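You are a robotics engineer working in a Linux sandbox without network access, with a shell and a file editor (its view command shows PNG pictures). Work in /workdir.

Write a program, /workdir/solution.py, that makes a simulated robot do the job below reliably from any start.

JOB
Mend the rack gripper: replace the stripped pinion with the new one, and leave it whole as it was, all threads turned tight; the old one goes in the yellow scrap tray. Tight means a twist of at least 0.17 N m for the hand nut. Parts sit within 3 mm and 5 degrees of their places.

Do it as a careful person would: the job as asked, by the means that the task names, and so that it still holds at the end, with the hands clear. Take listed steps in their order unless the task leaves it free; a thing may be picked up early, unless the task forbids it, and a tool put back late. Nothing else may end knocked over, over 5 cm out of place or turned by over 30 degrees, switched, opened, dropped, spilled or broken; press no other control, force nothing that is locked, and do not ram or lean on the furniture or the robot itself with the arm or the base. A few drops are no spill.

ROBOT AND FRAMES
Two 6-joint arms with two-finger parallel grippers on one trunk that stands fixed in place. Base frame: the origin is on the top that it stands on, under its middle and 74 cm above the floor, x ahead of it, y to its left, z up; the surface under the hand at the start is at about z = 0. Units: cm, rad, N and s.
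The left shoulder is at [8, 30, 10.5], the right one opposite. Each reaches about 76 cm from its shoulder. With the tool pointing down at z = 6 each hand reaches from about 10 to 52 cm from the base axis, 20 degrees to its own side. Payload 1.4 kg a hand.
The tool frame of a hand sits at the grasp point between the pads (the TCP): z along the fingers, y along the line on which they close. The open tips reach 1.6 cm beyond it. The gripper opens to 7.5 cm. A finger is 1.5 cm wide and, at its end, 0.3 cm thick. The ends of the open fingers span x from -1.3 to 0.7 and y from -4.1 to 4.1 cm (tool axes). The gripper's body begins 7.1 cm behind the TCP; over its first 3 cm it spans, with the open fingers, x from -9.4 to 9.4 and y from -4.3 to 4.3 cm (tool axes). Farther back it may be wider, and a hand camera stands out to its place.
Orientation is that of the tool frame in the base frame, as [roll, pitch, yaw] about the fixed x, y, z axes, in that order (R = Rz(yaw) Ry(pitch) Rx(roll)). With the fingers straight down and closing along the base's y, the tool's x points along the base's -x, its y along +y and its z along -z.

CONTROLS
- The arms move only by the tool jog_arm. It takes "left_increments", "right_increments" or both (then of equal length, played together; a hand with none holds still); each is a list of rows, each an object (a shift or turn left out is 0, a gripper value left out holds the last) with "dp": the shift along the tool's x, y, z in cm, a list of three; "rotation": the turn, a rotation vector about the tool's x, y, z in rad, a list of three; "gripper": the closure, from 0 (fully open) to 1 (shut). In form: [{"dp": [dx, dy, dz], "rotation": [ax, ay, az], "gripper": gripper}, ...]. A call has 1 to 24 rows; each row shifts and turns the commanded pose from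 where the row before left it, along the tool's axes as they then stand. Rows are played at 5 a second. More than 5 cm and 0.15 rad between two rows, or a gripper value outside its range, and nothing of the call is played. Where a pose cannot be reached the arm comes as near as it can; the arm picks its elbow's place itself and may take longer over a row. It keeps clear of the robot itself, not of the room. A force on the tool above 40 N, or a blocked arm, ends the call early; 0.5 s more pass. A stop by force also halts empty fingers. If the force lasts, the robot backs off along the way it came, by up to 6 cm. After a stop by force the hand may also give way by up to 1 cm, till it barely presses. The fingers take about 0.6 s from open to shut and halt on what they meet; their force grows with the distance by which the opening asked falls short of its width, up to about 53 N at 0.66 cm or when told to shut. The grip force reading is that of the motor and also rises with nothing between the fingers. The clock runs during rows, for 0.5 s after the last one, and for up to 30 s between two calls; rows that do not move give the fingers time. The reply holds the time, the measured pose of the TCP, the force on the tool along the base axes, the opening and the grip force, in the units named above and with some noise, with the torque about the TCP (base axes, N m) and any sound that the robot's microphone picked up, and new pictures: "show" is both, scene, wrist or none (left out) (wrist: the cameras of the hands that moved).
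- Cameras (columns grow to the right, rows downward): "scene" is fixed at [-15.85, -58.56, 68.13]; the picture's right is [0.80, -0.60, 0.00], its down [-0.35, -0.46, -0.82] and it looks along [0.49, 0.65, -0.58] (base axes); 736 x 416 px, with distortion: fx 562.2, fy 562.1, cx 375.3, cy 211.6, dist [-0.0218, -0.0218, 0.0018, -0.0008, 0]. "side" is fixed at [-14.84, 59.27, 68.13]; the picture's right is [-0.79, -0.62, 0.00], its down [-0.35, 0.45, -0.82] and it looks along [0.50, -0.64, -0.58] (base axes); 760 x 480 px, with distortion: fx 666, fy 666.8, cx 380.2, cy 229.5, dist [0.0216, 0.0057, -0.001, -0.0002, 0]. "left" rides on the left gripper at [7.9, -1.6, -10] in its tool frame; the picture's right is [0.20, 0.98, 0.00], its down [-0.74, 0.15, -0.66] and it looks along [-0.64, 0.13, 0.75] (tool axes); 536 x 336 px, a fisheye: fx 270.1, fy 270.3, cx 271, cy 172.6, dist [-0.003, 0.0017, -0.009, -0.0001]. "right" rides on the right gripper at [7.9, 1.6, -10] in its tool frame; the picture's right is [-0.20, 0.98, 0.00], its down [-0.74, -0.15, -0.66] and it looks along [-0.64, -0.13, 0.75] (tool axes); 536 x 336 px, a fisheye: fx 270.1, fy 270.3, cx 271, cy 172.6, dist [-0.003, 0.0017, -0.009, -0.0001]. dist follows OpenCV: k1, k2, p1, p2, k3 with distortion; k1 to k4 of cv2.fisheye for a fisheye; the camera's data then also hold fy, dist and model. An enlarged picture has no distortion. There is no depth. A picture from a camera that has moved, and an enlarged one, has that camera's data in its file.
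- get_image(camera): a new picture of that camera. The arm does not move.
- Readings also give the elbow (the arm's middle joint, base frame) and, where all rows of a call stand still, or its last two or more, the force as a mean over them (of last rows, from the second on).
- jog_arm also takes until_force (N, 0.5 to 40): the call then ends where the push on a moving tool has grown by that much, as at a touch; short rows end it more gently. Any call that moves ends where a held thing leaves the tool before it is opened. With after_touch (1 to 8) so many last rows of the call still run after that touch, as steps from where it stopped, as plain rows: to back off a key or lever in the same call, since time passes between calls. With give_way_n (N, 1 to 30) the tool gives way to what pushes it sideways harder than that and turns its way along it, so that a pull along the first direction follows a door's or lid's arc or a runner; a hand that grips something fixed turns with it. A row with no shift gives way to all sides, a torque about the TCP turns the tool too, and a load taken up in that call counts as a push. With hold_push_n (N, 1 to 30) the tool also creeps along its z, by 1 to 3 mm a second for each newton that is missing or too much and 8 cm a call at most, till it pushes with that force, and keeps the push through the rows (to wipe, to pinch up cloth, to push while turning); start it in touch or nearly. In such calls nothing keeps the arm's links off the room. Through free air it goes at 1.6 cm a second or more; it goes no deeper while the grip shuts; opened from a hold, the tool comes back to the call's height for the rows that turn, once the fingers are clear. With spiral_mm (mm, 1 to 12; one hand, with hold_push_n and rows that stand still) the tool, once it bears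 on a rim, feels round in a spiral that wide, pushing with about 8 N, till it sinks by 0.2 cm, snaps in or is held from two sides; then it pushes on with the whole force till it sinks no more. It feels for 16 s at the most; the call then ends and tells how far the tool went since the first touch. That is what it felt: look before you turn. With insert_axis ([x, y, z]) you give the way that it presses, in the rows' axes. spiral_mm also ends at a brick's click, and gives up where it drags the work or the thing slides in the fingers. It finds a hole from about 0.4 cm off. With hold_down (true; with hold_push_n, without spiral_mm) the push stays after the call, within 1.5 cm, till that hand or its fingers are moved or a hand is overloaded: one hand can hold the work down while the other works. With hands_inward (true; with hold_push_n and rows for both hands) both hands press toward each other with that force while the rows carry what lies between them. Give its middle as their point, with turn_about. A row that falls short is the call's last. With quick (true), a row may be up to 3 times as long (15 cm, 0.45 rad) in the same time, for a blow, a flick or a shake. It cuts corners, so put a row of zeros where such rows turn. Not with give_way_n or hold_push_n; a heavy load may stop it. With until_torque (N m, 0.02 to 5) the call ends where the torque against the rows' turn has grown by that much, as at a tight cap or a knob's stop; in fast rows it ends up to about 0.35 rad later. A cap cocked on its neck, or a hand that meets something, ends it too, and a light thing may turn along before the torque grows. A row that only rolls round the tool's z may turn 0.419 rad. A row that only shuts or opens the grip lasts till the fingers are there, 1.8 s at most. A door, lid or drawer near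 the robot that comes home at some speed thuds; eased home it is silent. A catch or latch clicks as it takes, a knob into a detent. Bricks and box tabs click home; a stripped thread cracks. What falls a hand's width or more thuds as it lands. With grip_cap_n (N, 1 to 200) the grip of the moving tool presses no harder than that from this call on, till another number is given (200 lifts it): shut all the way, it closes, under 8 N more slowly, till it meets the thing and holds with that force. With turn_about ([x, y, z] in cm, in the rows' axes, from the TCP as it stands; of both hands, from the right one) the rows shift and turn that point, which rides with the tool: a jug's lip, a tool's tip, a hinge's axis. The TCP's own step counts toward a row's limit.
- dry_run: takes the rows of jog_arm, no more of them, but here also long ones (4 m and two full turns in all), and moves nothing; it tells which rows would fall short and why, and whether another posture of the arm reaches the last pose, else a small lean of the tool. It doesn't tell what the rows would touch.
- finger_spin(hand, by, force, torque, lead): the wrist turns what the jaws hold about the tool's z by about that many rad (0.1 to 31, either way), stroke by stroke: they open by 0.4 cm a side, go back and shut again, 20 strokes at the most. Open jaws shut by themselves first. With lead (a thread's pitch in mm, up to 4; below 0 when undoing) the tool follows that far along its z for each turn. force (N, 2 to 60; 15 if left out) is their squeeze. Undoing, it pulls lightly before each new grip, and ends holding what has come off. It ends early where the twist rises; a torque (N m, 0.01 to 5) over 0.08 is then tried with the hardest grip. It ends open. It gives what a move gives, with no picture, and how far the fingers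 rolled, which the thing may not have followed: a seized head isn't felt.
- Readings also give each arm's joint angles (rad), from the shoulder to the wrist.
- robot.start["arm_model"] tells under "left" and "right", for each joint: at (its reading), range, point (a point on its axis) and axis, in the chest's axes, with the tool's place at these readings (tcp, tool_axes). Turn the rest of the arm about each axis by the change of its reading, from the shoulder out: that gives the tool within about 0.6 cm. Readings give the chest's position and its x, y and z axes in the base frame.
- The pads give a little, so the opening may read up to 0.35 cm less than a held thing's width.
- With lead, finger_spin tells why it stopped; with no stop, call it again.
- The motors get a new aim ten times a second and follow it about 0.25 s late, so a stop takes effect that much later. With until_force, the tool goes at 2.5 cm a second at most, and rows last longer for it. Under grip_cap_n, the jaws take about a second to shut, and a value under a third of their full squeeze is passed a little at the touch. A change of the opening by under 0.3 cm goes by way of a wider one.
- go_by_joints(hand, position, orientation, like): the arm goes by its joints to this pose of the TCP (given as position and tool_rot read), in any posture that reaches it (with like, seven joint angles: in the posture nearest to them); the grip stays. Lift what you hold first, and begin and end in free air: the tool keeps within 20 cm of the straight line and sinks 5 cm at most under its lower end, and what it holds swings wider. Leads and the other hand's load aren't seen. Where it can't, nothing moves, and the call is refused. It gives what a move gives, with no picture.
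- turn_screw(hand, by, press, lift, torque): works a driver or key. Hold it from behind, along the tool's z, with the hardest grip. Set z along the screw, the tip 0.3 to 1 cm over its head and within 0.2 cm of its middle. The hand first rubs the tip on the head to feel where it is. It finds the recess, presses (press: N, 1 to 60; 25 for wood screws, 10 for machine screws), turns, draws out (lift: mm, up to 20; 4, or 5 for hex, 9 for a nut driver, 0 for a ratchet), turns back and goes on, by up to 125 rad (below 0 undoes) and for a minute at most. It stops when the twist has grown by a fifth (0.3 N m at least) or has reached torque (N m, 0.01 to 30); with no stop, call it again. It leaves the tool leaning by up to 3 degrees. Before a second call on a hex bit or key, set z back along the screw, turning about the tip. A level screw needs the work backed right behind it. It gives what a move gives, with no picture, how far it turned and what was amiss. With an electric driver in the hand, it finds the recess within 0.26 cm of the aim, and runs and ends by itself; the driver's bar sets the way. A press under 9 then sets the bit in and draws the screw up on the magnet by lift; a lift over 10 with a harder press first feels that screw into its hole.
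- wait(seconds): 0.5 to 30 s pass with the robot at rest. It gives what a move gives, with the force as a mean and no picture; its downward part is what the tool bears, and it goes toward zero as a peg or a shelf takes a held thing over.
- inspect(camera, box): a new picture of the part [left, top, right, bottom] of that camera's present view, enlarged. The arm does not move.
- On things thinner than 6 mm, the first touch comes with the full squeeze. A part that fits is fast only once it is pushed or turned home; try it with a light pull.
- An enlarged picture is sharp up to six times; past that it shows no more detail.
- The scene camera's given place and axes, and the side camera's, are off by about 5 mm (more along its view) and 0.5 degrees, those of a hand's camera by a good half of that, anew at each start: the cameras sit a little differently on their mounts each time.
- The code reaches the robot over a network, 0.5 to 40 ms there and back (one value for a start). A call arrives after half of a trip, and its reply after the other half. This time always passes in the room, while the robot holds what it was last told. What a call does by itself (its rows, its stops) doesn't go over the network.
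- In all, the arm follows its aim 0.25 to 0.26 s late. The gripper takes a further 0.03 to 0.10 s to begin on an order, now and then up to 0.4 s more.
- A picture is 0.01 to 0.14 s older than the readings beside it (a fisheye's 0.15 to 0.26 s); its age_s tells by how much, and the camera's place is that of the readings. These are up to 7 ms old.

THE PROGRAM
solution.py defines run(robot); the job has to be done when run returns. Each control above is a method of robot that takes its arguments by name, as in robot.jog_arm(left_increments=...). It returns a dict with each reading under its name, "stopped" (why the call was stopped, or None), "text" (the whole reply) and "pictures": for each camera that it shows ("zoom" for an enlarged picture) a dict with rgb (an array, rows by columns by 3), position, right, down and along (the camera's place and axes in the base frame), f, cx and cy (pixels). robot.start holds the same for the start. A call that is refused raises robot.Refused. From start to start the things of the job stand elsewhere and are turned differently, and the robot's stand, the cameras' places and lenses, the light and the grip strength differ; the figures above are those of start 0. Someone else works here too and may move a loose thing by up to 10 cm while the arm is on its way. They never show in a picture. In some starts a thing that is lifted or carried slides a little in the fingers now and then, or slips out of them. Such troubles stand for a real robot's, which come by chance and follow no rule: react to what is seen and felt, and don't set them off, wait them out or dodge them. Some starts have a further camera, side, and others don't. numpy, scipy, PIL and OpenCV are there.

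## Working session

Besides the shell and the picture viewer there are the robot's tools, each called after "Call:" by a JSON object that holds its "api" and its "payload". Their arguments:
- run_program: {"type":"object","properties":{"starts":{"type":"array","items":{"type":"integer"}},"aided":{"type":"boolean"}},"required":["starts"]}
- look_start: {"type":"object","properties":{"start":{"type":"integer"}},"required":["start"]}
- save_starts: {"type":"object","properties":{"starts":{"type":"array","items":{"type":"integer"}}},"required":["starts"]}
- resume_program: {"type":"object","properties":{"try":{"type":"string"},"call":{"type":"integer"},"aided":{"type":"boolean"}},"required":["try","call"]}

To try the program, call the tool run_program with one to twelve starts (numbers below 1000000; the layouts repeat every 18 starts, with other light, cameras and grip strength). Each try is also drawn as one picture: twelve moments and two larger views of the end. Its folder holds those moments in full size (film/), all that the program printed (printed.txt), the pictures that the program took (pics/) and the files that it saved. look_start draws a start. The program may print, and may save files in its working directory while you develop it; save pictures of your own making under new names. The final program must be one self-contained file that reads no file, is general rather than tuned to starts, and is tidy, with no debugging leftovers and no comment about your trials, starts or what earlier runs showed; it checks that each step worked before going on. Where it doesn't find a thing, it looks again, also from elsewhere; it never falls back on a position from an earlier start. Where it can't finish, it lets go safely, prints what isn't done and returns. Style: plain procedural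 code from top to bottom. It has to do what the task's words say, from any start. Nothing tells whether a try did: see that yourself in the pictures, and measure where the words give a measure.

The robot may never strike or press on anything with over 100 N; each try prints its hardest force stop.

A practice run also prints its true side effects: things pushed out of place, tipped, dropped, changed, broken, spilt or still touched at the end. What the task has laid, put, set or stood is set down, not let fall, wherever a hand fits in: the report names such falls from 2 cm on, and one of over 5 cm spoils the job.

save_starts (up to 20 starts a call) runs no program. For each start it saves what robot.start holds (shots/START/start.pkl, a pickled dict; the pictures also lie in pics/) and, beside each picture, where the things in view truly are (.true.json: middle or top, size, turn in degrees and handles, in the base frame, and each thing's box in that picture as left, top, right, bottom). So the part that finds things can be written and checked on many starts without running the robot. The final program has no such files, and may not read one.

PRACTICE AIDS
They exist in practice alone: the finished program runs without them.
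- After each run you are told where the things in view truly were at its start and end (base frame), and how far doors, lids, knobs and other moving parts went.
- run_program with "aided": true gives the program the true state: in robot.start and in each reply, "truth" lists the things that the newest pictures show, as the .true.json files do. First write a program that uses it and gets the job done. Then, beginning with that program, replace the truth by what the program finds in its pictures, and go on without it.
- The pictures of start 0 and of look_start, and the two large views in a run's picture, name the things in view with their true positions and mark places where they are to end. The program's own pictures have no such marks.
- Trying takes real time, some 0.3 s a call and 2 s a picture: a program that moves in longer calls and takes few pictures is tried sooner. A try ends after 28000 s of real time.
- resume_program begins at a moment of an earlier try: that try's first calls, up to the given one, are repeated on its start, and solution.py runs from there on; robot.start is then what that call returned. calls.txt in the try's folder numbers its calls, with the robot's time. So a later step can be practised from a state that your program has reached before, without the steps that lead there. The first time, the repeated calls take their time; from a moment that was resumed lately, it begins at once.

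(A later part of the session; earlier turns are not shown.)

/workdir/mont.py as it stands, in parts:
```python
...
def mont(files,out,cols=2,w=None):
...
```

```bash
cd /workdir; for s in 35 20; do echo == $s; grep -nE '!!!!!|INJECTED|=====|END|spot|pick_up|search' runs/025_start$s/log.txt | cut -c1-220 | head -70; done
```

```text
== 35
8:  5     0   tray spot 5.8 [ 19.5 -12.    0.4] y-0.0 t0.0
23: 23    35 ===== survey  real 91
24: 25    35   tray spot 5.0 [ 20.67 -11.6    0.4 ] y-0.0 t0.0
25: 25    35   tray spot 1.7 [ 20.35 -15.63   0.4 ] y-0.0 t0.0
26: 25    35 spot near nut [13.6 10.4  0. ] y0.3 t0.0
65: 66   143 ===== take_off near nut real 269
66: 68   143   tray spot 3.8 [ 20.05 -13.25   0.4 ] y-0.0 t0.0
67: 68   143   tray spot 1.9 [ 21.  -16.    0.4] y-0.0 t0.0
68: 68   143 spot far nut [13.6  5.2  0. ] y0.3 t0.0
95: 96   232 INJECTED drop of far nut share 0.69 [16.01, 4.34, 12.96]
96: 96   232 !!!!! the far nut slipped out of the fingers | nuts [14.5, 9.9, 0.7] y134 t0; [11.0, 1.8, 1.2] y38 t90 | cover [24.0, 10.0, 5.6] y-90 t0 | old [24.0, 10.0, 5.3] y-90 t0 | new [8.4, 0.3, 1.2] y-102 t0
97: 96   232 ===== trouble real 424
108:110   238   search left far nut [13.6 10.   1. ] False q0.79 [16.03  5.62 11.19] y-146.5 t0.2 False true [14.5, 9.9, 0.7] y134 t0; [11.0, 1.8, 1.2] y38 t90 6s
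112:111   238   search left far nut [10.   1.6  1. ] True q0.67 [10.53  1.79  1.33] y-52.0 t90.5 False true [14.5, 9.9, 0.7] y134 t0; [11.0, 1.8, 1.2] y38 t90 10s
113:113   238   tray spot 4.6 [ 20.4 -12.1   0.4] y-0.0 t0.0
114:113   238   tray spot 1.9 [ 21.  -16.    0.4] y-0.0 t0.0
115:113   238 spot far nut [13.6  5.2  0. ] y0.3 t0.0
116:113   238 pick_up left far nut -3 False
125:123   263 spot far nut [13.6  5.2  0. ] y0.3 t0.0
126:123   263 !!!!! the left hand cannot bring the far nut to its place | nuts [14.5, 9.9, 0.7] y134 t0; [10.9, 2.1, 1.8] y39 t89 | cover [24.0, 10.0, 5.6] y-90 t0 | old [24.0, 10.0, 5.3] y-90 t0 | new [8.4, 0.3, 1.2] y-
127:123   263 ===== trouble real 497
129:124   266 spot far nut [13.6  5.2  0. ] y0.3 t0.0
130:124   266 !!!!! the left hand cannot bring the far nut to its place | nuts [14.5, 9.9, 0.7] y134 t0; [10.8, 2.2, 11.5] y39 t90 | cover [24.0, 10.0, 5.6] y-90 t0 | old [24.0, 10.0, 5.3] y-90 t0 | new [8.4, 0.3, 1.2] y
131:124   266 ===== trouble real 501
132:124   266 spot far nut [13.6  5.2  0. ] y0.3 t0.0
133:124   266 !!!!! the left hand cannot bring the far nut to its place | nuts [14.5, 9.9, 0.7] y134 t0; [10.8, 2.2, 11.5] y39 t90 | cover [24.0, 10.0, 5.6] y-90 t0 | old [24.0, 10.0, 5.3] y-90 t0 | new [8.4, 0.3, 1.2] y
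134:124   266 ===== trouble real 501
135:124   266 spot far nut [13.6  5.2  0. ] y0.3 t0.0
136:124   266 !!!!! the left hand cannot bring the far nut to its place | nuts [14.5, 9.9, 0.7] y134 t0; [10.8, 2.2, 11.5] y39 t90 | cover [24.0, 10.0, 5.6] y-90 t0 | old [24.0, 10.0, 5.3] y-90 t0 | new [8.4, 0.3, 1.2] y
137:124   266 ===== trouble real 501
138:124   266 spot far nut [13.6  5.2  0. ] y0.3 t0.0
139:124   266 !!!!! the left hand cannot bring the far nut to its place | nuts [14.5, 9.9, 0.7] y134 t0; [10.8, 2.2, 11.5] y39 t90 | cover [24.0, 10.0, 5.6] y-90 t0 | old [24.0, 10.0, 5.3] y-90 t0 | new [8.4, 0.3, 1.2] y
140:124   266 ===== trouble real 501
141:124   266 spot far nut [13.6  5.2  0. ] y0.3 t0.0
142:124   266 !!!!! the left hand cannot bring the far nut to its place | nuts [14.5, 9.9, 0.7] y134 t0; [10.8, 2.2, 11.5] y39 t90 | cover [24.0, 10.0, 5.6] y-90 t0 | old [24.0, 10.0, 5.3] y-90 t0 | new [8.4, 0.3, 1.2] y
143:124   266 ===== trouble real 502
144:124   266 spot far nut [13.6  5.2  0. ] y0.3 t0.0
145:124   266 !!!!! the left hand cannot bring the far nut to its place | nuts [14.5, 9.9, 0.7] y134 t0; [10.8, 2.2, 11.5] y39 t90 | cover [24.0, 10.0, 5.6] y-90 t0 | old [24.0, 10.0, 5.3] y-90 t0 | new [8.4, 0.3, 1.2] y
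146:124   266 ===== trouble real 502
147:124   266 spot far nut [13.6  5.2  0. ] y0.3 t0.0
148:124   266 !!!!! the left hand cannot bring the far nut to its place | nuts [14.5, 9.9, 0.7] y134 t0; [10.8, 2.2, 11.5] y39 t90 | cover [24.0, 10.0, 5.6] y-90 t0 | old [24.0, 10.0, 5.3] y-90 t0 | new [8.4, 0.3, 1.2] y
149:124   266 ===== trouble real 502
150:124   266 spot far nut [13.6  5.2  0. ] y0.3 t0.0
151:124   266 !!!!! the left hand cannot bring the far nut to its place | nuts [14.5, 9.9, 0.7] y134 t0; [10.8, 2.2, 11.5] y39 t90 | cover [24.0, 10.0, 5.6] y-90 t0 | old [24.0, 10.0, 5.3] y-90 t0 | new [8.4, 0.3, 1.2] y
152:124   266 ===== trouble real 502
153:124   266 ===== take_off far nut real 502
154:124   266 spot far nut [13.6  5.2  0. ] y0.3 t0.0
155:124   266 !!!!! the left hand cannot bring the far nut to its place | nuts [14.5, 9.9, 0.7] y134 t0; [10.8, 2.2, 11.5] y39 t90 | cover [24.0, 10.0, 5.6] y-90 t0 | old [24.0, 10.0, 5.3] y-90 t0 | new [8.4, 0.3, 1.2] y
156:124   266 ===== trouble real 503
157:124   266 spot far nut [13.6  5.2  0. ] y0.3 t0.0
158:124   266 !!!!! the left hand cannot bring the far nut to its place | nuts [14.5, 9.9, 0.7] y134 t0; [10.8, 2.2, 11.5] y39 t90 | cover [24.0, 10.0, 5.6] y-90 t0 | old [24.0, 10.0, 5.3] y-90 t0 | new [8.4, 0.3, 1.2] y
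159:124   266 ===== trouble real 503
160:124   266 spot far nut [13.6  5.2  0. ] y0.3 t0.0
161:124   266 !!!!! the left hand cannot bring the far nut to its place | nuts [14.5, 9.9, 0.7] y134 t0; [10.8, 2.2, 11.5] y39 t90 | cover [24.0, 10.0, 5.6] y-90 t0 | old [24.0, 10.0, 5.3] y-90 t0 | new [8.4, 0.3, 1.2] y
162:124   266 ===== trouble real 503
163:124   266 spot far nut [13.6  5.2  0. ] y0.3 t0.0
164:124   266 !!!!! the left hand cannot bring the far nut to its place | nuts [14.5, 9.9, 0.7] y134 t0; [10.8, 2.2, 11.5] y39 t90 | cover [24.0, 10.0, 5.6] y-90 t0 | old [24.0, 10.0, 5.3] y-90 t0 | new [8.4, 0.3, 1.2] y
165:124   266 ===== trouble real 503
166:124   266 spot far nut [13.6  5.2  0. ] y0.3 t0.0
167:124   266 !!!!! the left hand cannot bring the far nut to its place | nuts [14.5, 9.9, 0.7] y134 t0; [10.8, 2.2, 11.5] y39 t90 | cover [24.0, 10.0, 5.6] y-90 t0 | old [24.0, 10.0, 5.3] y-90 t0 | new [8.4, 0.3, 1.2] y
168:124   266 ===== trouble real 504
169:124   266 spot far nut [13.6  5.2  0. ] y0.3 t0.0
170:124   266 !!!!! the left hand cannot bring the far nut to its place | nuts [14.5, 9.9, 0.7] y134 t0; [10.8, 2.2, 11.5] y39 t90 | cover [24.0, 10.0, 5.6] y-90 t0 | old [24.0, 10.0, 5.3] y-90 t0 | new [8.4, 0.3, 1.2] y
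171:124   266 ===== trouble real 504
172:124   266 spot far nut [13.6  5.2  0. ] y0.3 t0.0
173:124   266 !!!!! the left hand cannot bring the far nut to its place | nuts [14.5, 9.9, 0.7] y134 t0; [10.8, 2.2, 11.5] y39 t90 | cover [24.0, 10.0, 5.6] y-90 t0 | old [24.0, 10.0, 5.3] y-90 t0 | new [8.4, 0.3, 1.2] y
174:124   266 ===== trouble real 504
175:124   266 spot far nut [13.6  5.2  0. ] y0.3 t0.0
176:124   266 !!!!! the left hand cannot bring the far nut to its place | nuts [14.5, 9.9, 0.7] y134 t0; [10.8, 2.2, 11.5] y39 t90 | cover [24.0, 10.0, 5.6] y-90 t0 | old [24.0, 10.0, 5.3] y-90 t0 | new [8.4, 0.3, 1.2] y
177:124   266 ===== trouble real 504
== 20
8:  5     0   tray spot 4.6 [ 15.93 -15.87   0.4 ] y-0.0 t0.0
23: 23    34 ===== survey  real 88
24: 25    34   tray spot 5.4 [ 15.92 -17.04   0.4 ] y-0.0 t0.0
25: 25    34   tray spot -0.4 [21.8 -0.2  0.4] y-0.0 t0.0
26: 25    34 spot near nut [19.2  2.   0. ] y0.8 t0.0
64: 65   138 ===== take_off near nut real 246
65: 67   138   tray spot 5.5 [ 15.8 -17.    0.4] y-0.0 t0.0
66: 67   138   tray spot -0.4 [21.8 -0.2  0.4] y-0.0 t0.0
67: 67   138 spot far nut [19.2  7.2  0. ] y0.8 t0.0
99:100   238 INJECTED drop of far nut share 0.48 [25.07, 4.96, 13.15]
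100:100   238 !!!!! the far nut slipped out of the fingers | nuts [19.9, 1.7, 0.7] y83 t0; [27.3, 5.4, 6.7] y42 t4 | cover [29.0, 5.0, 5.6] y-90 t0 | old [29.0, 5.0, 5.3] y-90 t0 | new [18.5, 20.0, 1.2] y-143 t0
101:100   238 ===== trouble real 407
112:113   243   search left far nut [30.   2.8  1. ] True q0.87 [26.73  5.72  6.1 ] y-0.1 t0.0 False true [19.9, 1.7, 0.7] y83 t0; [27.3, 5.4, 6.7] y42 t4 4s
113:115   243   tray spot 5.6 [ 16.  -17.    0.4] y-0.0 t0.0
114:115   243   tray spot -0.4 [21.8 -0.2  0.4] y-0.0 t0.0
115:115   243 spot far nut [19.2  7.2  0. ] y0.8 t0.0
116:115   243 pick_up left far nut 0 False
140:139   280 ===== take_off far nut real 501
141:141   280   tray spot 5.6 [ 16.  -17.    0.4] y-0.0 t0.0
142:141   280   tray spot -0.4 [21.8 -0.2  0.4] y-0.0 t0.0
143:141   280 spot cover [31.2 21.2  0. ] y0.8 t0.0
144:141   280 pick_up left cover -3 True
165:164   314 ===== take_off cover real 557
166:166   314   tray spot 5.4 [ 15.94 -17.09   0.4 ] y-0.0 t0.0
167:166   314   tray spot 0.9 [ 11.16 -16.2    0.4 ] y-0.0 t0.0
168:166   314 pick_up right stripped pinion -3 True
180:179   343   tray spot 5.6 [ 16.93 -17.     0.4 ] y-0.0 t0.0
192:191   355 ===== scrap stripped pinion real 635
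197:195   367 pick_up left new pinion 0.4 True
204:205   386 INJECTED drop of new pinion share 0.64 [27.12, 7.24, 14.25]
205:205   386 !!!!! the new pinion slipped out of the fingers | nuts [19.9, 1.7, 0.7] y83 t0; [20.0, 7.0, 0.7] y-82 t0 | cover [31.9, 21.2, 0.4] y-90 t0 | old [17.2, -17.5, 1.6] y-93 t0 | new [16.4, 23.4, 1.2] y-125 t121
206:205   386 ===== trouble real 680
226:224   397   search left new pinion [24.  -1.6  1. ] False q0.14 [27.02  8.02 11.27] y-0.2 t0.4 False true [16.4, 23.4, 1.2] y-125 t121 7s
229:225   397   search left new pinion [32.8 13.6  1. ] False q0.18 [27.02  8.02 11.27] y-0.2 t0.4 False true [16.4, 23.4, 1.2] y-125 t121 9s
234:226   397   search left new pinion [23.2  4.4  1. ] False q0.19 [27.02  8.02 11.27] y-0.2 t0.4 False true [16.4, 23.4, 1.2] y-125 t121 21s
237:227   397   search left new pinion [23.6  0.8  1. ] False q0.24 [27.02  8.02 11.27] y-0.2 t0.4 False true [16.4, 23.4, 1.2] y-125 t121 11s
249:235   419   search left new pinion [32.8 12.4  1. ] False q0.33 [27.02  8.02 11.27] y-0.2 t0.4 False true [16.4, 23.4, 1.2] y-125 t121 14s
253:236   419   search left new pinion [24.  12.4  1. ] False q0.32 [27.02  8.02 11.27] y-0.2 t0.4 False true [16.4, 23.4, 1.2] y-125 t121 22s
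255:237   419   search left new pinion [42.8 -0.4  1. ] False q0.23 [27.02  8.02 11.27] y-0.2 t0.4 False true [16.4, 23.4, 1.2] y-125 t121 10s
259:238   419   search left new pinion [22.8  7.6  1. ] False q0.41 [27.02  8.02 11.27] y-0.2 t0.4 False true [16.4, 23.4, 1.2] y-125 t121 23s
276:254   458   search left new pinion [32.4 13.2  1. ] False q0.13 [27.02  8.02 11.27] y-0.2 t0.4 False true [16.4, 23.4, 1.2] y-125 t121 7s
281:255   458   search left new pinion [22.8 11.6  1. ] False q0.44 [27.02  8.02 11.27] y-0.2 t0.4 False true [16.4, 23.4, 1.2] y-125 t121 13s
286:256   458   search left new pinion [22.8  7.6  1. ] False q0.46 [27.02  8.02 11.27] y-0.2 t0.4 False true [16.4, 23.4, 1.2] y-125 t121 26s
291:257   458   search left new pinion [24.   9.6  1. ] False q0.45 [27.02  8.02 11.27] y-0.2 t0.4 False true [16.4, 23.4, 1.2] y-125 t121 18s
312:275   502   search right new pinion [32.8 -2.   1. ] True q0.45 [26.43 -4.13  9.08] y150.4 t118.6 False true [16.4, 23.4, 1.2] y-125 t121 12s
317:278   523 pick_up left new pinion 0.4 False
340:300   549   search right new pinion [41.2 -8.8  1. ] False q0.14 [26.43 -4.13  9.08] y150.4 t118.6 False true [16.4, 23.4, 1.2] y-125 t121 8s
344:301   549   search right new pinion [32.8 -2.8  1. ] False q0.38 [26.43 -4.13  9.08] y150.4 t118.6 False true [16.4, 23.4, 1.2] y-125 t121 20s
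346:302   549   search right new pinion [41.6 -1.6  1. ] False q0.22 [26.43 -4.13  9.08] y150.4 t118.6 False true [16.4, 23.4, 1.2] y-125 t121 8s
349:303   549   search right new pinion [35.2 10.4  1. ] False q0.14 [26.43 -4.13  9.08] y150.4 t118.6 False true [16.4, 23.4, 1.2] y-125 t121 8s
361:311   574   search right new pinion [25.6 -1.6  1. ] False q0.25 [26.43 -4.13  9.08] y150.4 t118.6 False true [16.4, 23.4, 1.2] y-125 t121 5s
363:312   574   search right new pinion [32.8 -2.4  1. ] False q0.21 [26.43 -4.13  9.08] y150.4 t118.6 False true [16.4, 23.4, 1.2] y-125 t121 7s
366:313   574   search right new pinion [30.4 -2.4  1. ] False q0.22 [26.43 -4.13  9.08] y150.4 t118.6 False true [16.4, 23.4, 1.2] y-125 t121 7s
368:314   574   search right new pinion [28.  -2.4  1. ] False q0.25 [26.43 -4.13  9.08] y150.4 t118.6 False true [16.4, 23.4, 1.2] y-125 t121 7s
389:334   608   search left new pinion [24.  -1.6  1. ] False q0.18 [26.43 -4.13  9.08] y150.4 t118.6 False true [16.4, 23.4, 1.2] y-125 t121 6s
391:335   608   search left new pinion [32.  12.8  1. ] False q0.21 [26.43 -4.13  9.08] y150.4 t118.6 False true [16.4, 23.4, 1.2] y-125 t121 5s
394:336   608   search left new pinion [23.2  3.6  1. ] False q0.23 [26.43 -4.13  9.08] y150.4 t118.6 False true [16.4, 23.4, 1.2] y-125 t121 5s
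397:337   608   search left new pinion [23.6  0.8  1. ] False q0.22 [26.43 -4.13  9.08] y150.4 t118.6 False true [16.4, 23.4, 1.2] y-125 t121 8s
413:353   634   search right new pinion [ 40.8 -19.2   1. ] False q0.19 [26.43 -4.13  9.08] y150.4 t118.6 False true [16.4, 23.4, 1.2] y-125 t121 3s
415:354   634   search right new pinion [25.6 -2.4  1. ] False q0.24 [26.43 -4.13  9.08] y150.4 t118.6 False true [16.4, 23.4, 1.2] y-125 t121 4s
429:368   649   search right new pinion [-3.2 -2.8  1. ] False q0.24 [26.43 -4.13  9.08] y150.4 t118.6 False true [16.4, 23.4, 1.2] y-125 t121 7s
431:369   649   search right new pinion [3.6 1.6 1. ] False q0.17 [26.43 -4.13  9.08] y150.4 t118.6 False true [16.4, 23.4, 1.2] y-125 t121 5s
433:370   649   search right new pinion [ 2.  -2.4  1. ] False q0.17 [26.43 -4.13  9.08] y150.4 t118.6 False true [16.4, 23.4, 1.2] y-125 t121 5s
452:386   667   search right new pinion [ 48.4 -14.8   1. ] True q0.58 [ 49.38 -13.7    0.79] y-0.5 t148.4 False true [16.4, 23.4, 1.2] y-125 t121 12s
453:386   667 !!!!! neither hand can get at the new pinion | nuts [19.9, 1.7, 0.7] y83 t0; [20.0, 7.0, 0.7] y-82 t0 | cover [31.9, 21.2, 0.4] y-90 t0 | old [17.2, -17.5, 1.6] y-93 t0 | new [16.4, 23.4, 1.2] y-125 t121
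454:386   667 ===== trouble real 1411
469:399   684   search right new pinion [ 48.8 -12.4   1. ] True q0.49 [ 48.95 -12.04   1.27] y-2.5 t119.5 False true [16.4, 23.4, 1.2] y-125 t121 7s
474:402   700 !!!!! neither hand can get at the new pinion | nuts [19.9, 1.7, 0.7] y83 t0; [20.0, 7.0, 0.7] y-82 t0 | cover [31.9, 21.2, 0.4] y-90 t0 | old [17.2, -17.5, 1.6] y-93 t0 | new [16.4, 23.4, 1.2] y-125 t121
475:402   700 ===== trouble real 1456
490:415   715   search right new pinion [ 49.6 -11.6   1. ] True q0.52 [ 48.94 -11.88   1.26] y63.2 t136.8 False true [16.4, 23.4, 1.2] y-125 t121 7s
```

```bash
cd /workdir; grep -nE '!!!!!|INJECTED|=====|END|pick_up|search' runs/025_start20/log.txt | cut -c1-170 | tail -n +55 | head -50; ls runs/025_start20 | head -5; ls runs/025_start20/pics | wc -l; ls runs/025_start20/pics | tail -20
```

```text
495:418   731 !!!!! neither hand can get at the new pinion | nuts [19.9, 1.7, 0.7] y83 t0; [20.0, 7.0, 0.7] y-82 t0 | cover [31.9, 21.2, 0.4] y-90 t0 | old [17.2, -17.5, 
496:418   731 ===== trouble real 1496
511:431   746   search right new pinion [ 48.8 -12.4   1. ] True q0.52 [ 48.96 -11.98   1.39] y62.4 t137.3 False true [16.4, 23.4, 1.2] y-125 t121 8s
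516:434   762 !!!!! neither hand can get at the new pinion | nuts [19.9, 1.7, 0.7] y83 t0; [20.0, 7.0, 0.7] y-82 t0 | cover [31.9, 21.2, 0.4] y-90 t0 | old [17.2, -17.5, 
517:434   762 ===== trouble real 1538
533:447   778   search right new pinion [ 50.  -11.6   1. ] True q0.50 [ 48.9  -11.9    1.21] y-33.5 t119.4 False true [16.4, 23.4, 1.2] y-125 t121 8s
538:450   794 !!!!! neither hand can get at the new pinion | nuts [19.9, 1.7, 0.7] y83 t0; [20.0, 7.0, 0.7] y-82 t0 | cover [31.9, 21.2, 0.4] y-90 t0 | old [17.2, -17.5, 
539:450   794 ===== trouble real 1579
552:464   808   search right new pinion [ 51.2 -22.    1. ] False q0.18 [ 48.9  -11.9    1.21] y-33.5 t119.4 False true [16.4, 23.4, 1.2] y-125 t121 3s
556:465   808   search right new pinion [ 49.2 -11.6   1. ] True q0.53 [ 48.64 -12.08   1.56] y63.0 t138.3 False true [16.4, 23.4, 1.2] y-125 t121 8s
561:468   827 !!!!! neither hand can get at the new pinion | nuts [19.9, 1.7, 0.7] y83 t0; [20.0, 7.0, 0.7] y-82 t0 | cover [31.9, 21.2, 0.4] y-90 t0 | old [17.2, -17.5, 
562:468   827 ===== trouble real 1626
576:482   843   search right new pinion [ 50.8 -22.    1. ] False q0.22 [ 48.64 -12.08   1.56] y63.0 t138.3 False true [16.4, 23.4, 1.2] y-125 t121 4s
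580:483   843   search right new pinion [ 49.2 -11.6   1. ] True q0.56 [ 48.63 -12.09   1.44] y63.4 t138.5 False true [16.4, 23.4, 1.2] y-125 t121 10s
585:486   864 !!!!! neither hand can get at the new pinion | nuts [19.9, 1.7, 0.7] y83 t0; [20.0, 7.0, 0.7] y-82 t0 | cover [31.9, 21.2, 0.4] y-90 t0 | old [17.2, -17.5, 
586:486   864 ===== trouble real 1678
601:500   879   search right new pinion [ 49.2 -11.6   1. ] True q0.53 [ 48.69 -11.99   1.46] y63.5 t138.2 False true [16.4, 23.4, 1.2] y-125 t121 8s
606:503   897 !!!!! neither hand can get at the new pinion | nuts [19.9, 1.7, 0.7] y83 t0; [20.0, 7.0, 0.7] y-82 t0 | cover [31.9, 21.2, 0.4] y-90 t0 | old [17.2, -17.5, 
607:503   897 ===== trouble real 1724
622:517   912   search right new pinion [ 49.2 -11.6   1. ] True q0.50 [ 49.   -11.97   1.26] y-2.1 t119.6 False true [16.4, 23.4, 1.2] y-125 t121 9s
627:520   931 !!!!! neither hand can get at the new pinion | nuts [19.9, 1.7, 0.7] y83 t0; [20.0, 7.0, 0.7] y-82 t0 | cover [31.9, 21.2, 0.4] y-90 t0 | old [17.2, -17.5, 
628:520   931 ===== trouble real 1771
629:520   931 ===== fit_in new pinion real 1771
630:520   931 ===== free_hands  real 1771
632:521   937 ===== clear_hands  real 1775
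633:521   937 END Not done: fit the new pinion, fit the cover, screw on the far nut, screw on the near nut, leave the racks as they were | nuts [19.9, 1.7, 0.7] y83 t0; [
calls.txt
f003.jpg
f003.pkl
f008.jpg
f008.pkl
656
544_zoom.json
544_zoom.png
545_zoom.json
545_zoom.png
546_zoom.json
546_zoom.png
547_zoom.json
547_zoom.png
548_zoom.json
548_zoom.png
551_right.json
551_right.png
552_zoom.json
552_zoom.png
553_zoom.json
553_zoom.png
554_zoom.json
554_zoom.png
557_zoom.json
557_zoom.png
```

```bash
cd /workdir; for s in 16 13 9; do echo == $s; grep -nE '!!!!!|INJECTED|END|pick_up|search' runs/025_start$s/log.txt | cut -c1-190 | head -36; done
```

```text
== 16
95: 95   230 INJECTED drop of far nut share 0.56 [21.42, -8.14, 13.24]
96: 95   230 !!!!! the far nut slipped out of the fingers | nuts [19.5, -5.0, 0.7] y-89 t0; [27.1, -6.7, 6.6] y140 t0 | cover [29.0, -5.0, 5.6] y-90 t0 | old [29.0, -5.0, 5.3] y-90 t0 | new 
108:108   236   search right far nut [30.8 -3.6  1. ] True q0.79 [26.55 -6.57  6.04] y-0.0 t0.0 False true [19.5, -5.0, 0.7] y-89 t0; [27.1, -6.7, 6.6] y140 t0 3s
112:110   236 pick_up right far nut 0 False
141:137   275 pick_up right far nut 0.4 True
163:158   299 pick_up right cover -3 True
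186:182   332 pick_up right stripped pinion -3 True
195:194   354 INJECTED drop of stripped pinion share 0.48 [37.14, -18.4, 10.61]
196:194   354 !!!!! the stripped pinion slipped out of the fingers | nuts [19.5, -5.0, 0.7] y-89 t0; [19.9, -10.1, 0.7] y115 t0 | cover [24.1, -21.5, 0.4] y-90 t0 | old [33.7, -17.7, 1.1] y-
211:212   364   search right stripped pinion [ 33.6 -17.2   1. ] False q0.23 [ 36.56 -18.25   7.48] y-0.1 t0.3 False true [33.7, -17.7, 1.1] y-33 t111 7s
213:213   364   search right stripped pinion [ 41.6 -33.6   1. ] False q0.24 [ 36.56 -18.25   7.48] y-0.1 t0.3 False true [33.7, -17.7, 1.1] y-33 t111 9s
215:214   364   search right stripped pinion [ 35.6 -34.8   1. ] False q0.23 [ 36.56 -18.25   7.48] y-0.1 t0.3 False true [33.7, -17.7, 1.1] y-33 t111 8s
217:215   364   search right stripped pinion [ 40. -26.   1.] False q0.25 [ 36.56 -18.25   7.48] y-0.1 t0.3 False true [33.7, -17.7, 1.1] y-33 t111 7s
224:220   380   search right stripped pinion [ 33.6 -17.2   1. ] False q0.31 [ 36.56 -18.25   7.48] y-0.1 t0.3 False true [33.7, -17.7, 1.1] y-33 t111 18s
228:221   380   search right stripped pinion [ 42.  -33.2   1. ] False q0.22 [ 36.56 -18.25   7.48] y-0.1 t0.3 False true [33.7, -17.7, 1.1] y-33 t111 20s
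232:222   380   search right stripped pinion [ 36. -34.   1.] False q0.27 [ 36.56 -18.25   7.48] y-0.1 t0.3 False true [33.7, -17.7, 1.1] y-33 t111 15s
234:223   380   search right stripped pinion [ 39.2 -28.    1. ] False q0.13 [ 36.56 -18.25   7.48] y-0.1 t0.3 False true [33.7, -17.7, 1.1] y-33 t111 12s
251:238   415   search right stripped pinion [ 33.6 -17.2   1. ] False q0.24 [ 36.56 -18.25   7.48] y-0.1 t0.3 False true [33.7, -17.7, 1.1] y-33 t111 17s
264:251   435   search right stripped pinion [ 33.6 -17.2   1. ] False q0.27 [ 36.56 -18.25   7.48] y-0.1 t0.3 False true [33.7, -17.7, 1.1] y-33 t111 15s
268:252   435   search right stripped pinion [ 34.  -27.2   1. ] False q0.24 [ 36.56 -18.25   7.48] y-0.1 t0.3 False true [33.7, -17.7, 1.1] y-33 t111 17s
270:253   435   search right stripped pinion [ 41.2 -24.4   1. ] False q0.24 [ 36.56 -18.25   7.48] y-0.1 t0.3 False true [33.7, -17.7, 1.1] y-33 t111 8s
272:254   435   search right stripped pinion [ 34.4 -34.8   1. ] False q0.19 [ 36.56 -18.25   7.48] y-0.1 t0.3 False true [33.7, -17.7, 1.1] y-33 t111 7s
284:266   465   search right stripped pinion [ 33.6 -17.2   1. ] False q0.28 [ 36.56 -18.25   7.48] y-0.1 t0.3 False true [33.7, -17.7, 1.1] y-33 t111 13s
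298:280   482   search right stripped pinion [ 33.6 -17.2   1. ] False q0.42 [ 36.56 -18.25   7.48] y-0.1 t0.3 False true [33.7, -17.7, 1.1] y-33 t111 13s
300:281   482   search right stripped pinion [ 41.6 -33.6   1. ] False q0.24 [ 36.56 -18.25   7.48] y-0.1 t0.3 False true [33.7, -17.7, 1.1] y-33 t111 7s
302:282   482   search right stripped pinion [ 34.  -27.2   1. ] False q0.24 [ 36.56 -18.25   7.48] y-0.1 t0.3 False true [33.7, -17.7, 1.1] y-33 t111 5s
306:283   482   search right stripped pinion [ 40.4 -26.    1. ] False q0.51 [ 36.56 -18.25   7.48] y-0.1 t0.3 False true [33.7, -17.7, 1.1] y-33 t111 17s
323:300   523   search left stripped pinion [51.2 11.6  1. ] False q0.26 [ 36.56 -18.25   7.48] y-0.1 t0.3 False true [33.7, -17.7, 1.1] y-33 t111 11s
345:324   560   search left stripped pinion [29.2 -6.8  1. ] False q0.34 [ 36.56 -18.25   7.48] y-0.1 t0.3 False true [33.7, -17.7, 1.1] y-33 t111 12s
358:340   584 pick_up left stripped pinion 0.4 True
372:358   609   search left stripped pinion [32.  57.6  1. ] False q0.40 [16.89 49.62  0.38] y24.7 t13.9 False true [33.7, -17.7, 1.1] y-33 t111 9s
395:388   638   search left stripped pinion [-14.   49.2   1. ] False q0.17 [16.89 49.62  0.38] y24.7 t13.9 False true [33.7, -17.7, 1.1] y-33 t111 4s
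429:441   704 !!!!! the stripped pinion is nowhere to be seen | nuts [19.5, -5.0, 0.7] y-89 t0; [19.9, -10.1, 0.7] y115 t0 | cover [24.1, -21.5, 0.4] y-90 t0 | old [33.7, -17.7, 1.1] y-33 t1
441:453   713   search left stripped pinion [31.6 57.6  1. ] False q0.41 [16.89 49.62  0.38] y24.7 t13.9 False true [33.7, -17.7, 1.1] y-33 t111 7s
464:484   741   search left stripped pinion [-14.   49.6   1. ] False q0.14 [16.89 49.62  0.38] y24.7 t13.9 False true [33.7, -17.7, 1.1] y-33 t111 3s
499:538   808 !!!!! the stripped pinion is nowhere to be seen | nuts [19.5, -5.0, 0.7] y-89 t0; [19.9, -10.1, 0.7] y115 t0 | cover [24.1, -21.5, 0.4] y-90 t0 | old [33.7, -17.7, 1.1] y-33 t1
== 13
111:106   249 pick_up left cover -3 True
131:127   278 pick_up right stripped pinion -3 True
143:142   310 INJECTED drop of stripped pinion share 0.20 [26.76, -2.55, 14.21]
144:142   310 !!!!! the stripped pinion slipped out of the fingers | nuts [19.4, 5.3, 0.7] y73 t0; [19.4, 0.0, 0.7] y-29 t0 | cover [14.9, 13.1, 0.4] y-90 t0 | old [29.4, 4.1, 6.0] y-47 t74 
152:150   315   search right stripped pinion [32.   7.6  1. ] False q0.19 [26.72 -2.24 11.32] y0.0 t0.4 False true [29.4, 4.1, 6.0] y-47 t74 5s
154:151   315   search right stripped pinion [ 20.8 -11.2   1. ] False q0.18 [26.72 -2.24 11.32] y0.0 t0.4 False true [29.4, 4.1, 6.0] y-47 t74 6s
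162:158   324   search right stripped pinion [ 22.8 -19.6   1. ] False q0.21 [26.72 -2.24 11.32] y0.0 t0.4 False true [29.4, 4.1, 6.0] y-47 t74 4s
164:159   324   search right stripped pinion [ 21.6 -13.2   1. ] False q0.20 [26.72 -2.24 11.32] y0.0 t0.4 False true [29.4, 4.1, 6.0] y-47 t74 6s
167:160   324   search right stripped pinion [36.   5.2  1. ] False q0.20 [26.72 -2.24 11.32] y0.0 t0.4 False true [29.4, 4.1, 6.0] y-47 t74 6s
170:161   324   search right stripped pinion [26.4  8.8  1. ] False q0.20 [26.72 -2.24 11.32] y0.0 t0.4 False true [29.4, 4.1, 6.0] y-47 t74 8s
182:172   347   search left stripped pinion [32.4  0.4  1. ] False q0.24 [26.72 -2.24 11.32] y0.0 t0.4 False true [29.4, 4.1, 6.0] y-47 t74 10s
192:179   364   search right stripped pinion [33.2 -2.4  1. ] False q0.30 [26.72 -2.24 11.32] y0.0 t0.4 False true [29.4, 4.1, 6.0] y-47 t74 10s
202:185   376   search right stripped pinion [24.8 10.4  1. ] False q0.25 [26.72 -2.24 11.32] y0.0 t0.4 False true [29.4, 4.1, 6.0] y-47 t74 11s
207:186   376   search right stripped pinion [25.2  8.   1. ] False q0.38 [26.72 -2.24 11.32] y0.0 t0.4 False true [29.4, 4.1, 6.0] y-47 t74 19s
211:187   376   search right stripped pinion [ 13.6 -13.2   1. ] False q0.24 [26.72 -2.24 11.32] y0.0 t0.4 False true [29.4, 4.1, 6.0] y-47 t74 22s
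218:193   402   search right stripped pinion [31.6  8.4  1. ] False q0.20 [26.72 -2.24 11.32] y0.0 t0.4 False true [29.4, 4.1, 6.0] y-47 t74 6s
230:212   432   search right stripped pinion [ 14.4 -12.8   1. ] False q0.21 [26.72 -2.24 11.32] y0.0 t0.4 False true [29.4, 4.1, 6.0] y-47 t74 6s
241:219   439   search right stripped pinion [30.  13.2  1. ] False q0.34 [26.72 -2.24 11.32] y0.0 t0.4 False true [29.4, 4.1, 6.0] y-47 t74 15s
246:220   439   search right stripped pinion [31.2 10.4  1. ] False q0.33 [26.72 -2.24 11.32] y0.0 t0.4 False true [29.4, 4.1, 6.0] y-47 t74 24s
251:221   439   search right stripped pinion [31.2  8.   1. ] False q0.29 [26.72 -2.24 11.32] y0.0 t0.4 False true [29.4, 4.1, 6.0] y-47 t74 25s
254:222   439   search right stripped pinion [28.8 15.2  1. ] False q0.24 [26.72 -2.24 11.32] y0.0 t0.4 False true [29.4, 4.1, 6.0] y-47 t74 11s
255:222   439 !!!!! the stripped pinion is nowhere to be seen | nuts [19.4, 5.3, 0.7] y73 t0; [19.4, 0.0, 0.7] y-29 t0 | cover [14.9, 13.1, 0.4] y-90 t0 | old [29.4, 4.1, 6.0] y-47 t74 | new
263:228   475   search right stripped pinion [32.4  7.6  1. ] False q0.16 [26.72 -2.24 11.32] y0.0 t0.4 False true [29.4, 4.1, 6.0] y-47 t74 13s
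265:229   475   search right stripped pinion [40.  -2.8  1. ] False q0.00 [26.72 -2.24 11.32] y0.0 t0.4 False true [29.4, 4.1, 6.0] y-47 t74 8s
273:236   485   search right stripped pinion [ 22.8 -19.6   1. ] False q0.22 [26.72 -2.24 11.32] y0.0 t0.4 False true [29.4, 4.1, 6.0] y-47 t74 4s
275:237   485   search right stripped pinion [ 21.6 -13.2   1. ] False q0.19 [26.72 -2.24 11.32] y0.0 t0.4 False true [29.4, 4.1, 6.0] y-47 t74 5s
280:238   485   search right stripped pinion [26.4  9.2  1. ] False q0.31 [26.72 -2.24 11.32] y0.0 t0.4 False true [29.4, 4.1, 6.0] y-47 t74 16s
283:239   485   search right stripped pinion [36.   5.2  1. ] False q0.25 [26.72 -2.24 11.32] y0.0 t0.4 False true [29.4, 4.1, 6.0] y-47 t74 9s
295:249   512   search left stripped pinion [32.4  0.4  1. ] False q0.22 [26.72 -2.24 11.32] y0.0 t0.4 False true [29.4, 4.1, 6.0] y-47 t74 12s
300:250   512   search left stripped pinion [34.8  0.4  1. ] False q0.21 [26.72 -2.24 11.32] y0.0 t0.4 False true [29.4, 4.1, 6.0] y-47 t74 16s
309:257   539   search right stripped pinion [33.2 -2.4  1. ] False q0.30 [26.72 -2.24 11.32] y0.0 t0.4 False true [29.4, 4.1, 6.0] y-47 t74 10s
320:264   550   search right stripped pinion [25.2 10.4  1. ] False q0.36 [26.72 -2.24 11.32] y0.0 t0.4 False true [29.4, 4.1, 6.0] y-47 t74 19s
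325:265   550   search right stripped pinion [25.2  8.   1. ] False q0.26 [26.72 -2.24 11.32] y0.0 t0.4 False true [29.4, 4.1, 6.0] y-47 t74 19s
329:266   550   search right stripped pinion [ 14.4 -13.6   1. ] False q0.24 [26.72 -2.24 11.32] y0.0 t0.4 False true [29.4, 4.1, 6.0] y-47 t74 20s
331:267   550   search right stripped pinion [ 20.8 -11.2   1. ] False q0.22 [26.72 -2.24 11.32] y0.0 t0.4 False true [29.4, 4.1, 6.0] y-47 t74 8s
338:273   585   search right stripped pinion [31.6  8.8  1. ] False q0.18 [26.72 -2.24 11.32] y0.0 t0.4 False true [29.4, 4.1, 6.0] y-47 t74 5s
== 9
96: 93   237 INJECTED drop of far nut share 0.69 [19.69, -16.55, 10.89]
97: 93   237 !!!!! the far nut slipped out of the fingers | nuts [19.4, -11.4, 0.7] y-45 t0; [26.8, -15.1, 7.1] y116 t70 | cover [29.0, -15.0, 5.6] y-90 t0 | old [29.0, -15.0, 5.3] y-90 t0 |
107:102   244   search right far nut [ 31.6 -13.6   1. ] False q0.33 [ 20.05 -16.32   8.94] y-44.8 t0.2 False true [19.4, -11.4, 0.7] y-45 t0; [26.8, -15.1, 7.1] y116 t70 7s
110:103   244   search right far nut [ 19.6 -11.6   1. ] False q0.76 [ 20.05 -16.32   8.94] y-44.8 t0.2 False true [19.4, -11.4, 0.7] y-45 t0; [26.8, -15.1, 7.1] y116 t70 8s
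117:107   255   search right far nut [ 34.4 -16.4   1. ] False q0.42 [ 20.05 -16.32   8.94] y-44.8 t0.2 False true [19.4, -11.4, 0.7] y-45 t0; [26.8, -15.1, 7.1] y116 t70 9s
119:108   255   search right far nut [ 19.6 -11.6   1. ] False q0.92 [ 20.05 -16.32   8.94] y-44.8 t0.2 False true [19.4, -11.4, 0.7] y-45 t0; [26.8, -15.1, 7.1] y116 t70 8s
124:114   265   search right far nut [ 19.6 -11.6   1. ] False q0.81 [ 20.05 -16.32   8.94] y-44.8 t0.2 False true [19.4, -11.4, 0.7] y-45 t0; [26.8, -15.1, 7.1] y116 t70 3s
129:115   265   search right far nut [ 31.6 -16.    1. ] False q0.38 [ 20.05 -16.32   8.94] y-44.8 t0.2 False true [19.4, -11.4, 0.7] y-45 t0; [26.8, -15.1, 7.1] y116 t70 6s
133:120   276   search right far nut [ 20.  -11.6   1. ] False q0.92 [ 20.05 -16.32   8.94] y-44.8 t0.2 False true [19.4, -11.4, 0.7] y-45 t0; [26.8, -15.1, 7.1] y116 t70 3s
138:126   283   search right far nut [ 19.6 -11.6   1. ] False q0.79 [ 20.05 -16.32   8.94] y-44.8 t0.2 False true [19.4, -11.4, 0.7] y-45 t0; [26.8, -15.1, 7.1] y116 t70 4s
149:134   288   search right far nut [ 30.4 -13.2   1. ] False q0.27 [ 20.05 -16.32   8.94] y-44.8 t0.2 False true [19.4, -11.4, 0.7] y-45 t0; [26.8, -15.1, 7.1] y116 t70 7s
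151:135   288   search right far nut [ 19.6 -11.6   1. ] False q0.78 [ 20.05 -16.32   8.94] y-44.8 t0.2 False true [19.4, -11.4, 0.7] y-45 t0; [26.8, -15.1, 7.1] y116 t70 9s
174:164   345   search right far nut [ 29.2 -10.8   1. ] False q0.30 [ 20.05 -16.32   8.94] y-44.8 t0.2 False true [19.4, -11.4, 0.7] y-45 t0; [26.8, -15.1, 7.1] y116 t70 8s
176:165   345   search right far nut [ 19.2 -12.    1. ] False q0.86 [ 20.05 -16.32   8.94] y-44.8 t0.2 False true [19.4, -11.4, 0.7] y-45 t0; [26.8, -15.1, 7.1] y116 t70 7s
177:165   345 !!!!! the far nut is nowhere to be seen | nuts [19.4, -11.4, 0.7] y-45 t0; [26.8, -15.1, 7.1] y116 t70 | cover [29.0, -15.0, 5.6] y-90 t0 | old [29.0, -15.0, 5.3] y-90 t0 | new
186:171   355   search right far nut [ 31.6 -13.6   1. ] False q0.37 [ 20.05 -16.32   8.94] y-44.8 t0.2 False true [19.4, -11.4, 0.7] y-45 t0; [26.8, -15.1, 7.1] y116 t70 11s
190:172   355   search right far nut [ 19.6 -11.6   1. ] False q0.73 [ 20.05 -16.32   8.94] y-44.8 t0.2 False true [19.4, -11.4, 0.7] y-45 t0; [26.8, -15.1, 7.1] y116 t70 17s
197:176   367   search right far nut [ 34.8 -16.8   1. ] False q0.45 [ 20.05 -16.32   8.94] y-44.8 t0.2 False true [19.4, -11.4, 0.7] y-45 t0; [26.8, -15.1, 7.1] y116 t70 11s
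199:177   367   search right far nut [ 19.6 -11.6   1. ] False q0.92 [ 20.05 -16.32   8.94] y-44.8 t0.2 False true [19.4, -11.4, 0.7] y-45 t0; [26.8, -15.1, 7.1] y116 t70 8s
204:178   367   search right far nut [ 32.8 -15.6   1. ] False q0.43 [ 20.05 -16.32   8.94] y-44.8 t0.2 False true [19.4, -11.4, 0.7] y-45 t0; [26.8, -15.1, 7.1] y116 t70 10s
212:184   382   search right far nut [ 31.6 -16.    1. ] False q0.36 [ 20.05 -16.32   8.94] y-44.8 t0.2 False true [19.4, -11.4, 0.7] y-45 t0; [26.8, -15.1, 7.1] y116 t70 12s
214:185   382   search right far nut [ 19.6 -11.6   1. ] False q0.80 [ 20.05 -16.32   8.94] y-44.8 t0.2 False true [19.4, -11.4, 0.7] y-45 t0; [26.8, -15.1, 7.1] y116 t70 8s
221:195   400   search right far nut [ 19.6 -11.6   1. ] False q0.77 [ 20.05 -16.32   8.94] y-44.8 t0.2 False true [19.4, -11.4, 0.7] y-45 t0; [26.8, -15.1, 7.1] y116 t70 4s
232:203   406   search right far nut [ 30.4 -13.2   1. ] False q0.34 [ 20.05 -16.32   8.94] y-44.8 t0.2 False true [19.4, -11.4, 0.7] y-45 t0; [26.8, -15.1, 7.1] y116 t70 12s
234:204   406   search right far nut [ 19.6 -11.6   1. ] False q0.77 [ 20.05 -16.32   8.94] y-44.8 t0.2 False true [19.4, -11.4, 0.7] y-45 t0; [26.8, -15.1, 7.1] y116 t70 9s
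255:230   455   search right far nut [ 29.2 -10.4   1. ] False q0.32 [ 20.05 -16.32   8.94] y-44.8 t0.2 False true [19.4, -11.4, 0.7] y-45 t0; [26.8, -15.1, 7.1] y116 t70 14s
257:231   455   search right far nut [ 19.2 -12.    1. ] False q0.84 [ 20.05 -16.32   8.94] y-44.8 t0.2 False true [19.4, -11.4, 0.7] y-45 t0; [26.8, -15.1, 7.1] y116 t70 9s
258:231   455 !!!!! the far nut is nowhere to be seen | nuts [19.4, -11.4, 0.7] y-45 t0; [26.8, -15.1, 7.1] y116 t70 | cover [29.0, -15.0, 5.6] y-90 t0 | old [29.0, -15.0, 5.3] y-90 t0 | new
264:232   465 END Not done: take off the far nut, take off the cover, scrap the stripped pinion, fit the new pinion, fit the cover, screw on the far nut, screw on the near nut, leave the rac
```

```bash
cd /workdir; python3 -c "
from mont import mont
import glob
r='runs/025_start16/'
ims=[r+'f%03d.jpg'%n for n in (212,220,238,251,266,280)]
r='runs/025_start20/'
ims+=[r+'f%03d.jpg'%n for n in (386,399,275)]
mont(ims,'v/a.png',3,500)
"; cat mont.py; cat dev/dbg.py
```

```text
import cv2,numpy as np,sys
def mont(files,out,cols=2,w=None):
    ims=[cv2.imread(f) if isinstance(f,str) else f for f in files]
    if w: ims=[cv2.resize(i,(w,int(i.shape[0]*w/i.shape[1])),interpolation=cv2.INTER_AREA if w<i.shape[1] else cv2.INTER_CUBIC) for i in ims]
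    W=max(i.shape[1] for i in ims)
    rows=[]
    for k in range(0,len(ims),cols):
        g=ims[k:k+cols];H=max(i.shape[0] for i in g)
        r=np.zeros((H,W*cols,3),np.uint8)
        for j,i in enumerate(g):
            r[:i.shape[0],j*W:j*W+i.shape[1]]=i
            f=files[k+j]
            if isinstance(f,str): cv2.putText(r,f.split('/')[-1][:-4],(j*W+3,14),0,0.45,(0,255,255),1)
        rows.append(r)
    cv2.imwrite(out,np.vstack(rows))
if __name__=='__main__':
    mont(sys.argv[4:],sys.argv[1],int(sys.argv[2]),int(sys.argv[3]) or None)
import sys,pickle,os; sys.path.insert(0,'/workdir/dev')
import sol
from sol import *
np.set_printoptions(precision=2,suppress=True,linewidth=200)
def show(d): return np.r_[d[:3],np.degrees(d[3:6])]
def overlay(pic,T,shape,im=None,k=2,col=None):
    if im is None: im=cv2.resize(pic['rgb'][:,:,::-1].astype('u1'),None,fx=k,fy=k,interpolation=cv2.INTER_CUBIC)
    e=visible_edges(pic,T,shape)
    if len(e):
        px,n=edge_pixels(pic,T,e);off,s=nearest_edges(pic,px,n,3)
        for u,o,g in zip(px,off,s):cv2.circle(im,(int(u[0]*k+k/2),int(u[1]*k+k/2)),2,col or((0,255,0) if abs(o)<1.2 and g>1.8 else (255,0,255)),-1)
    return im
def truth(r,names=('hand nut','gear cover','stripped pinion','new pinion','finger rack')):
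    return '; '.join(f"{t['name']} {t['centre']} y{t['yaw']} t{t['tilt']}" for t in r.get('truth',[]) if t['name'] in names)
```

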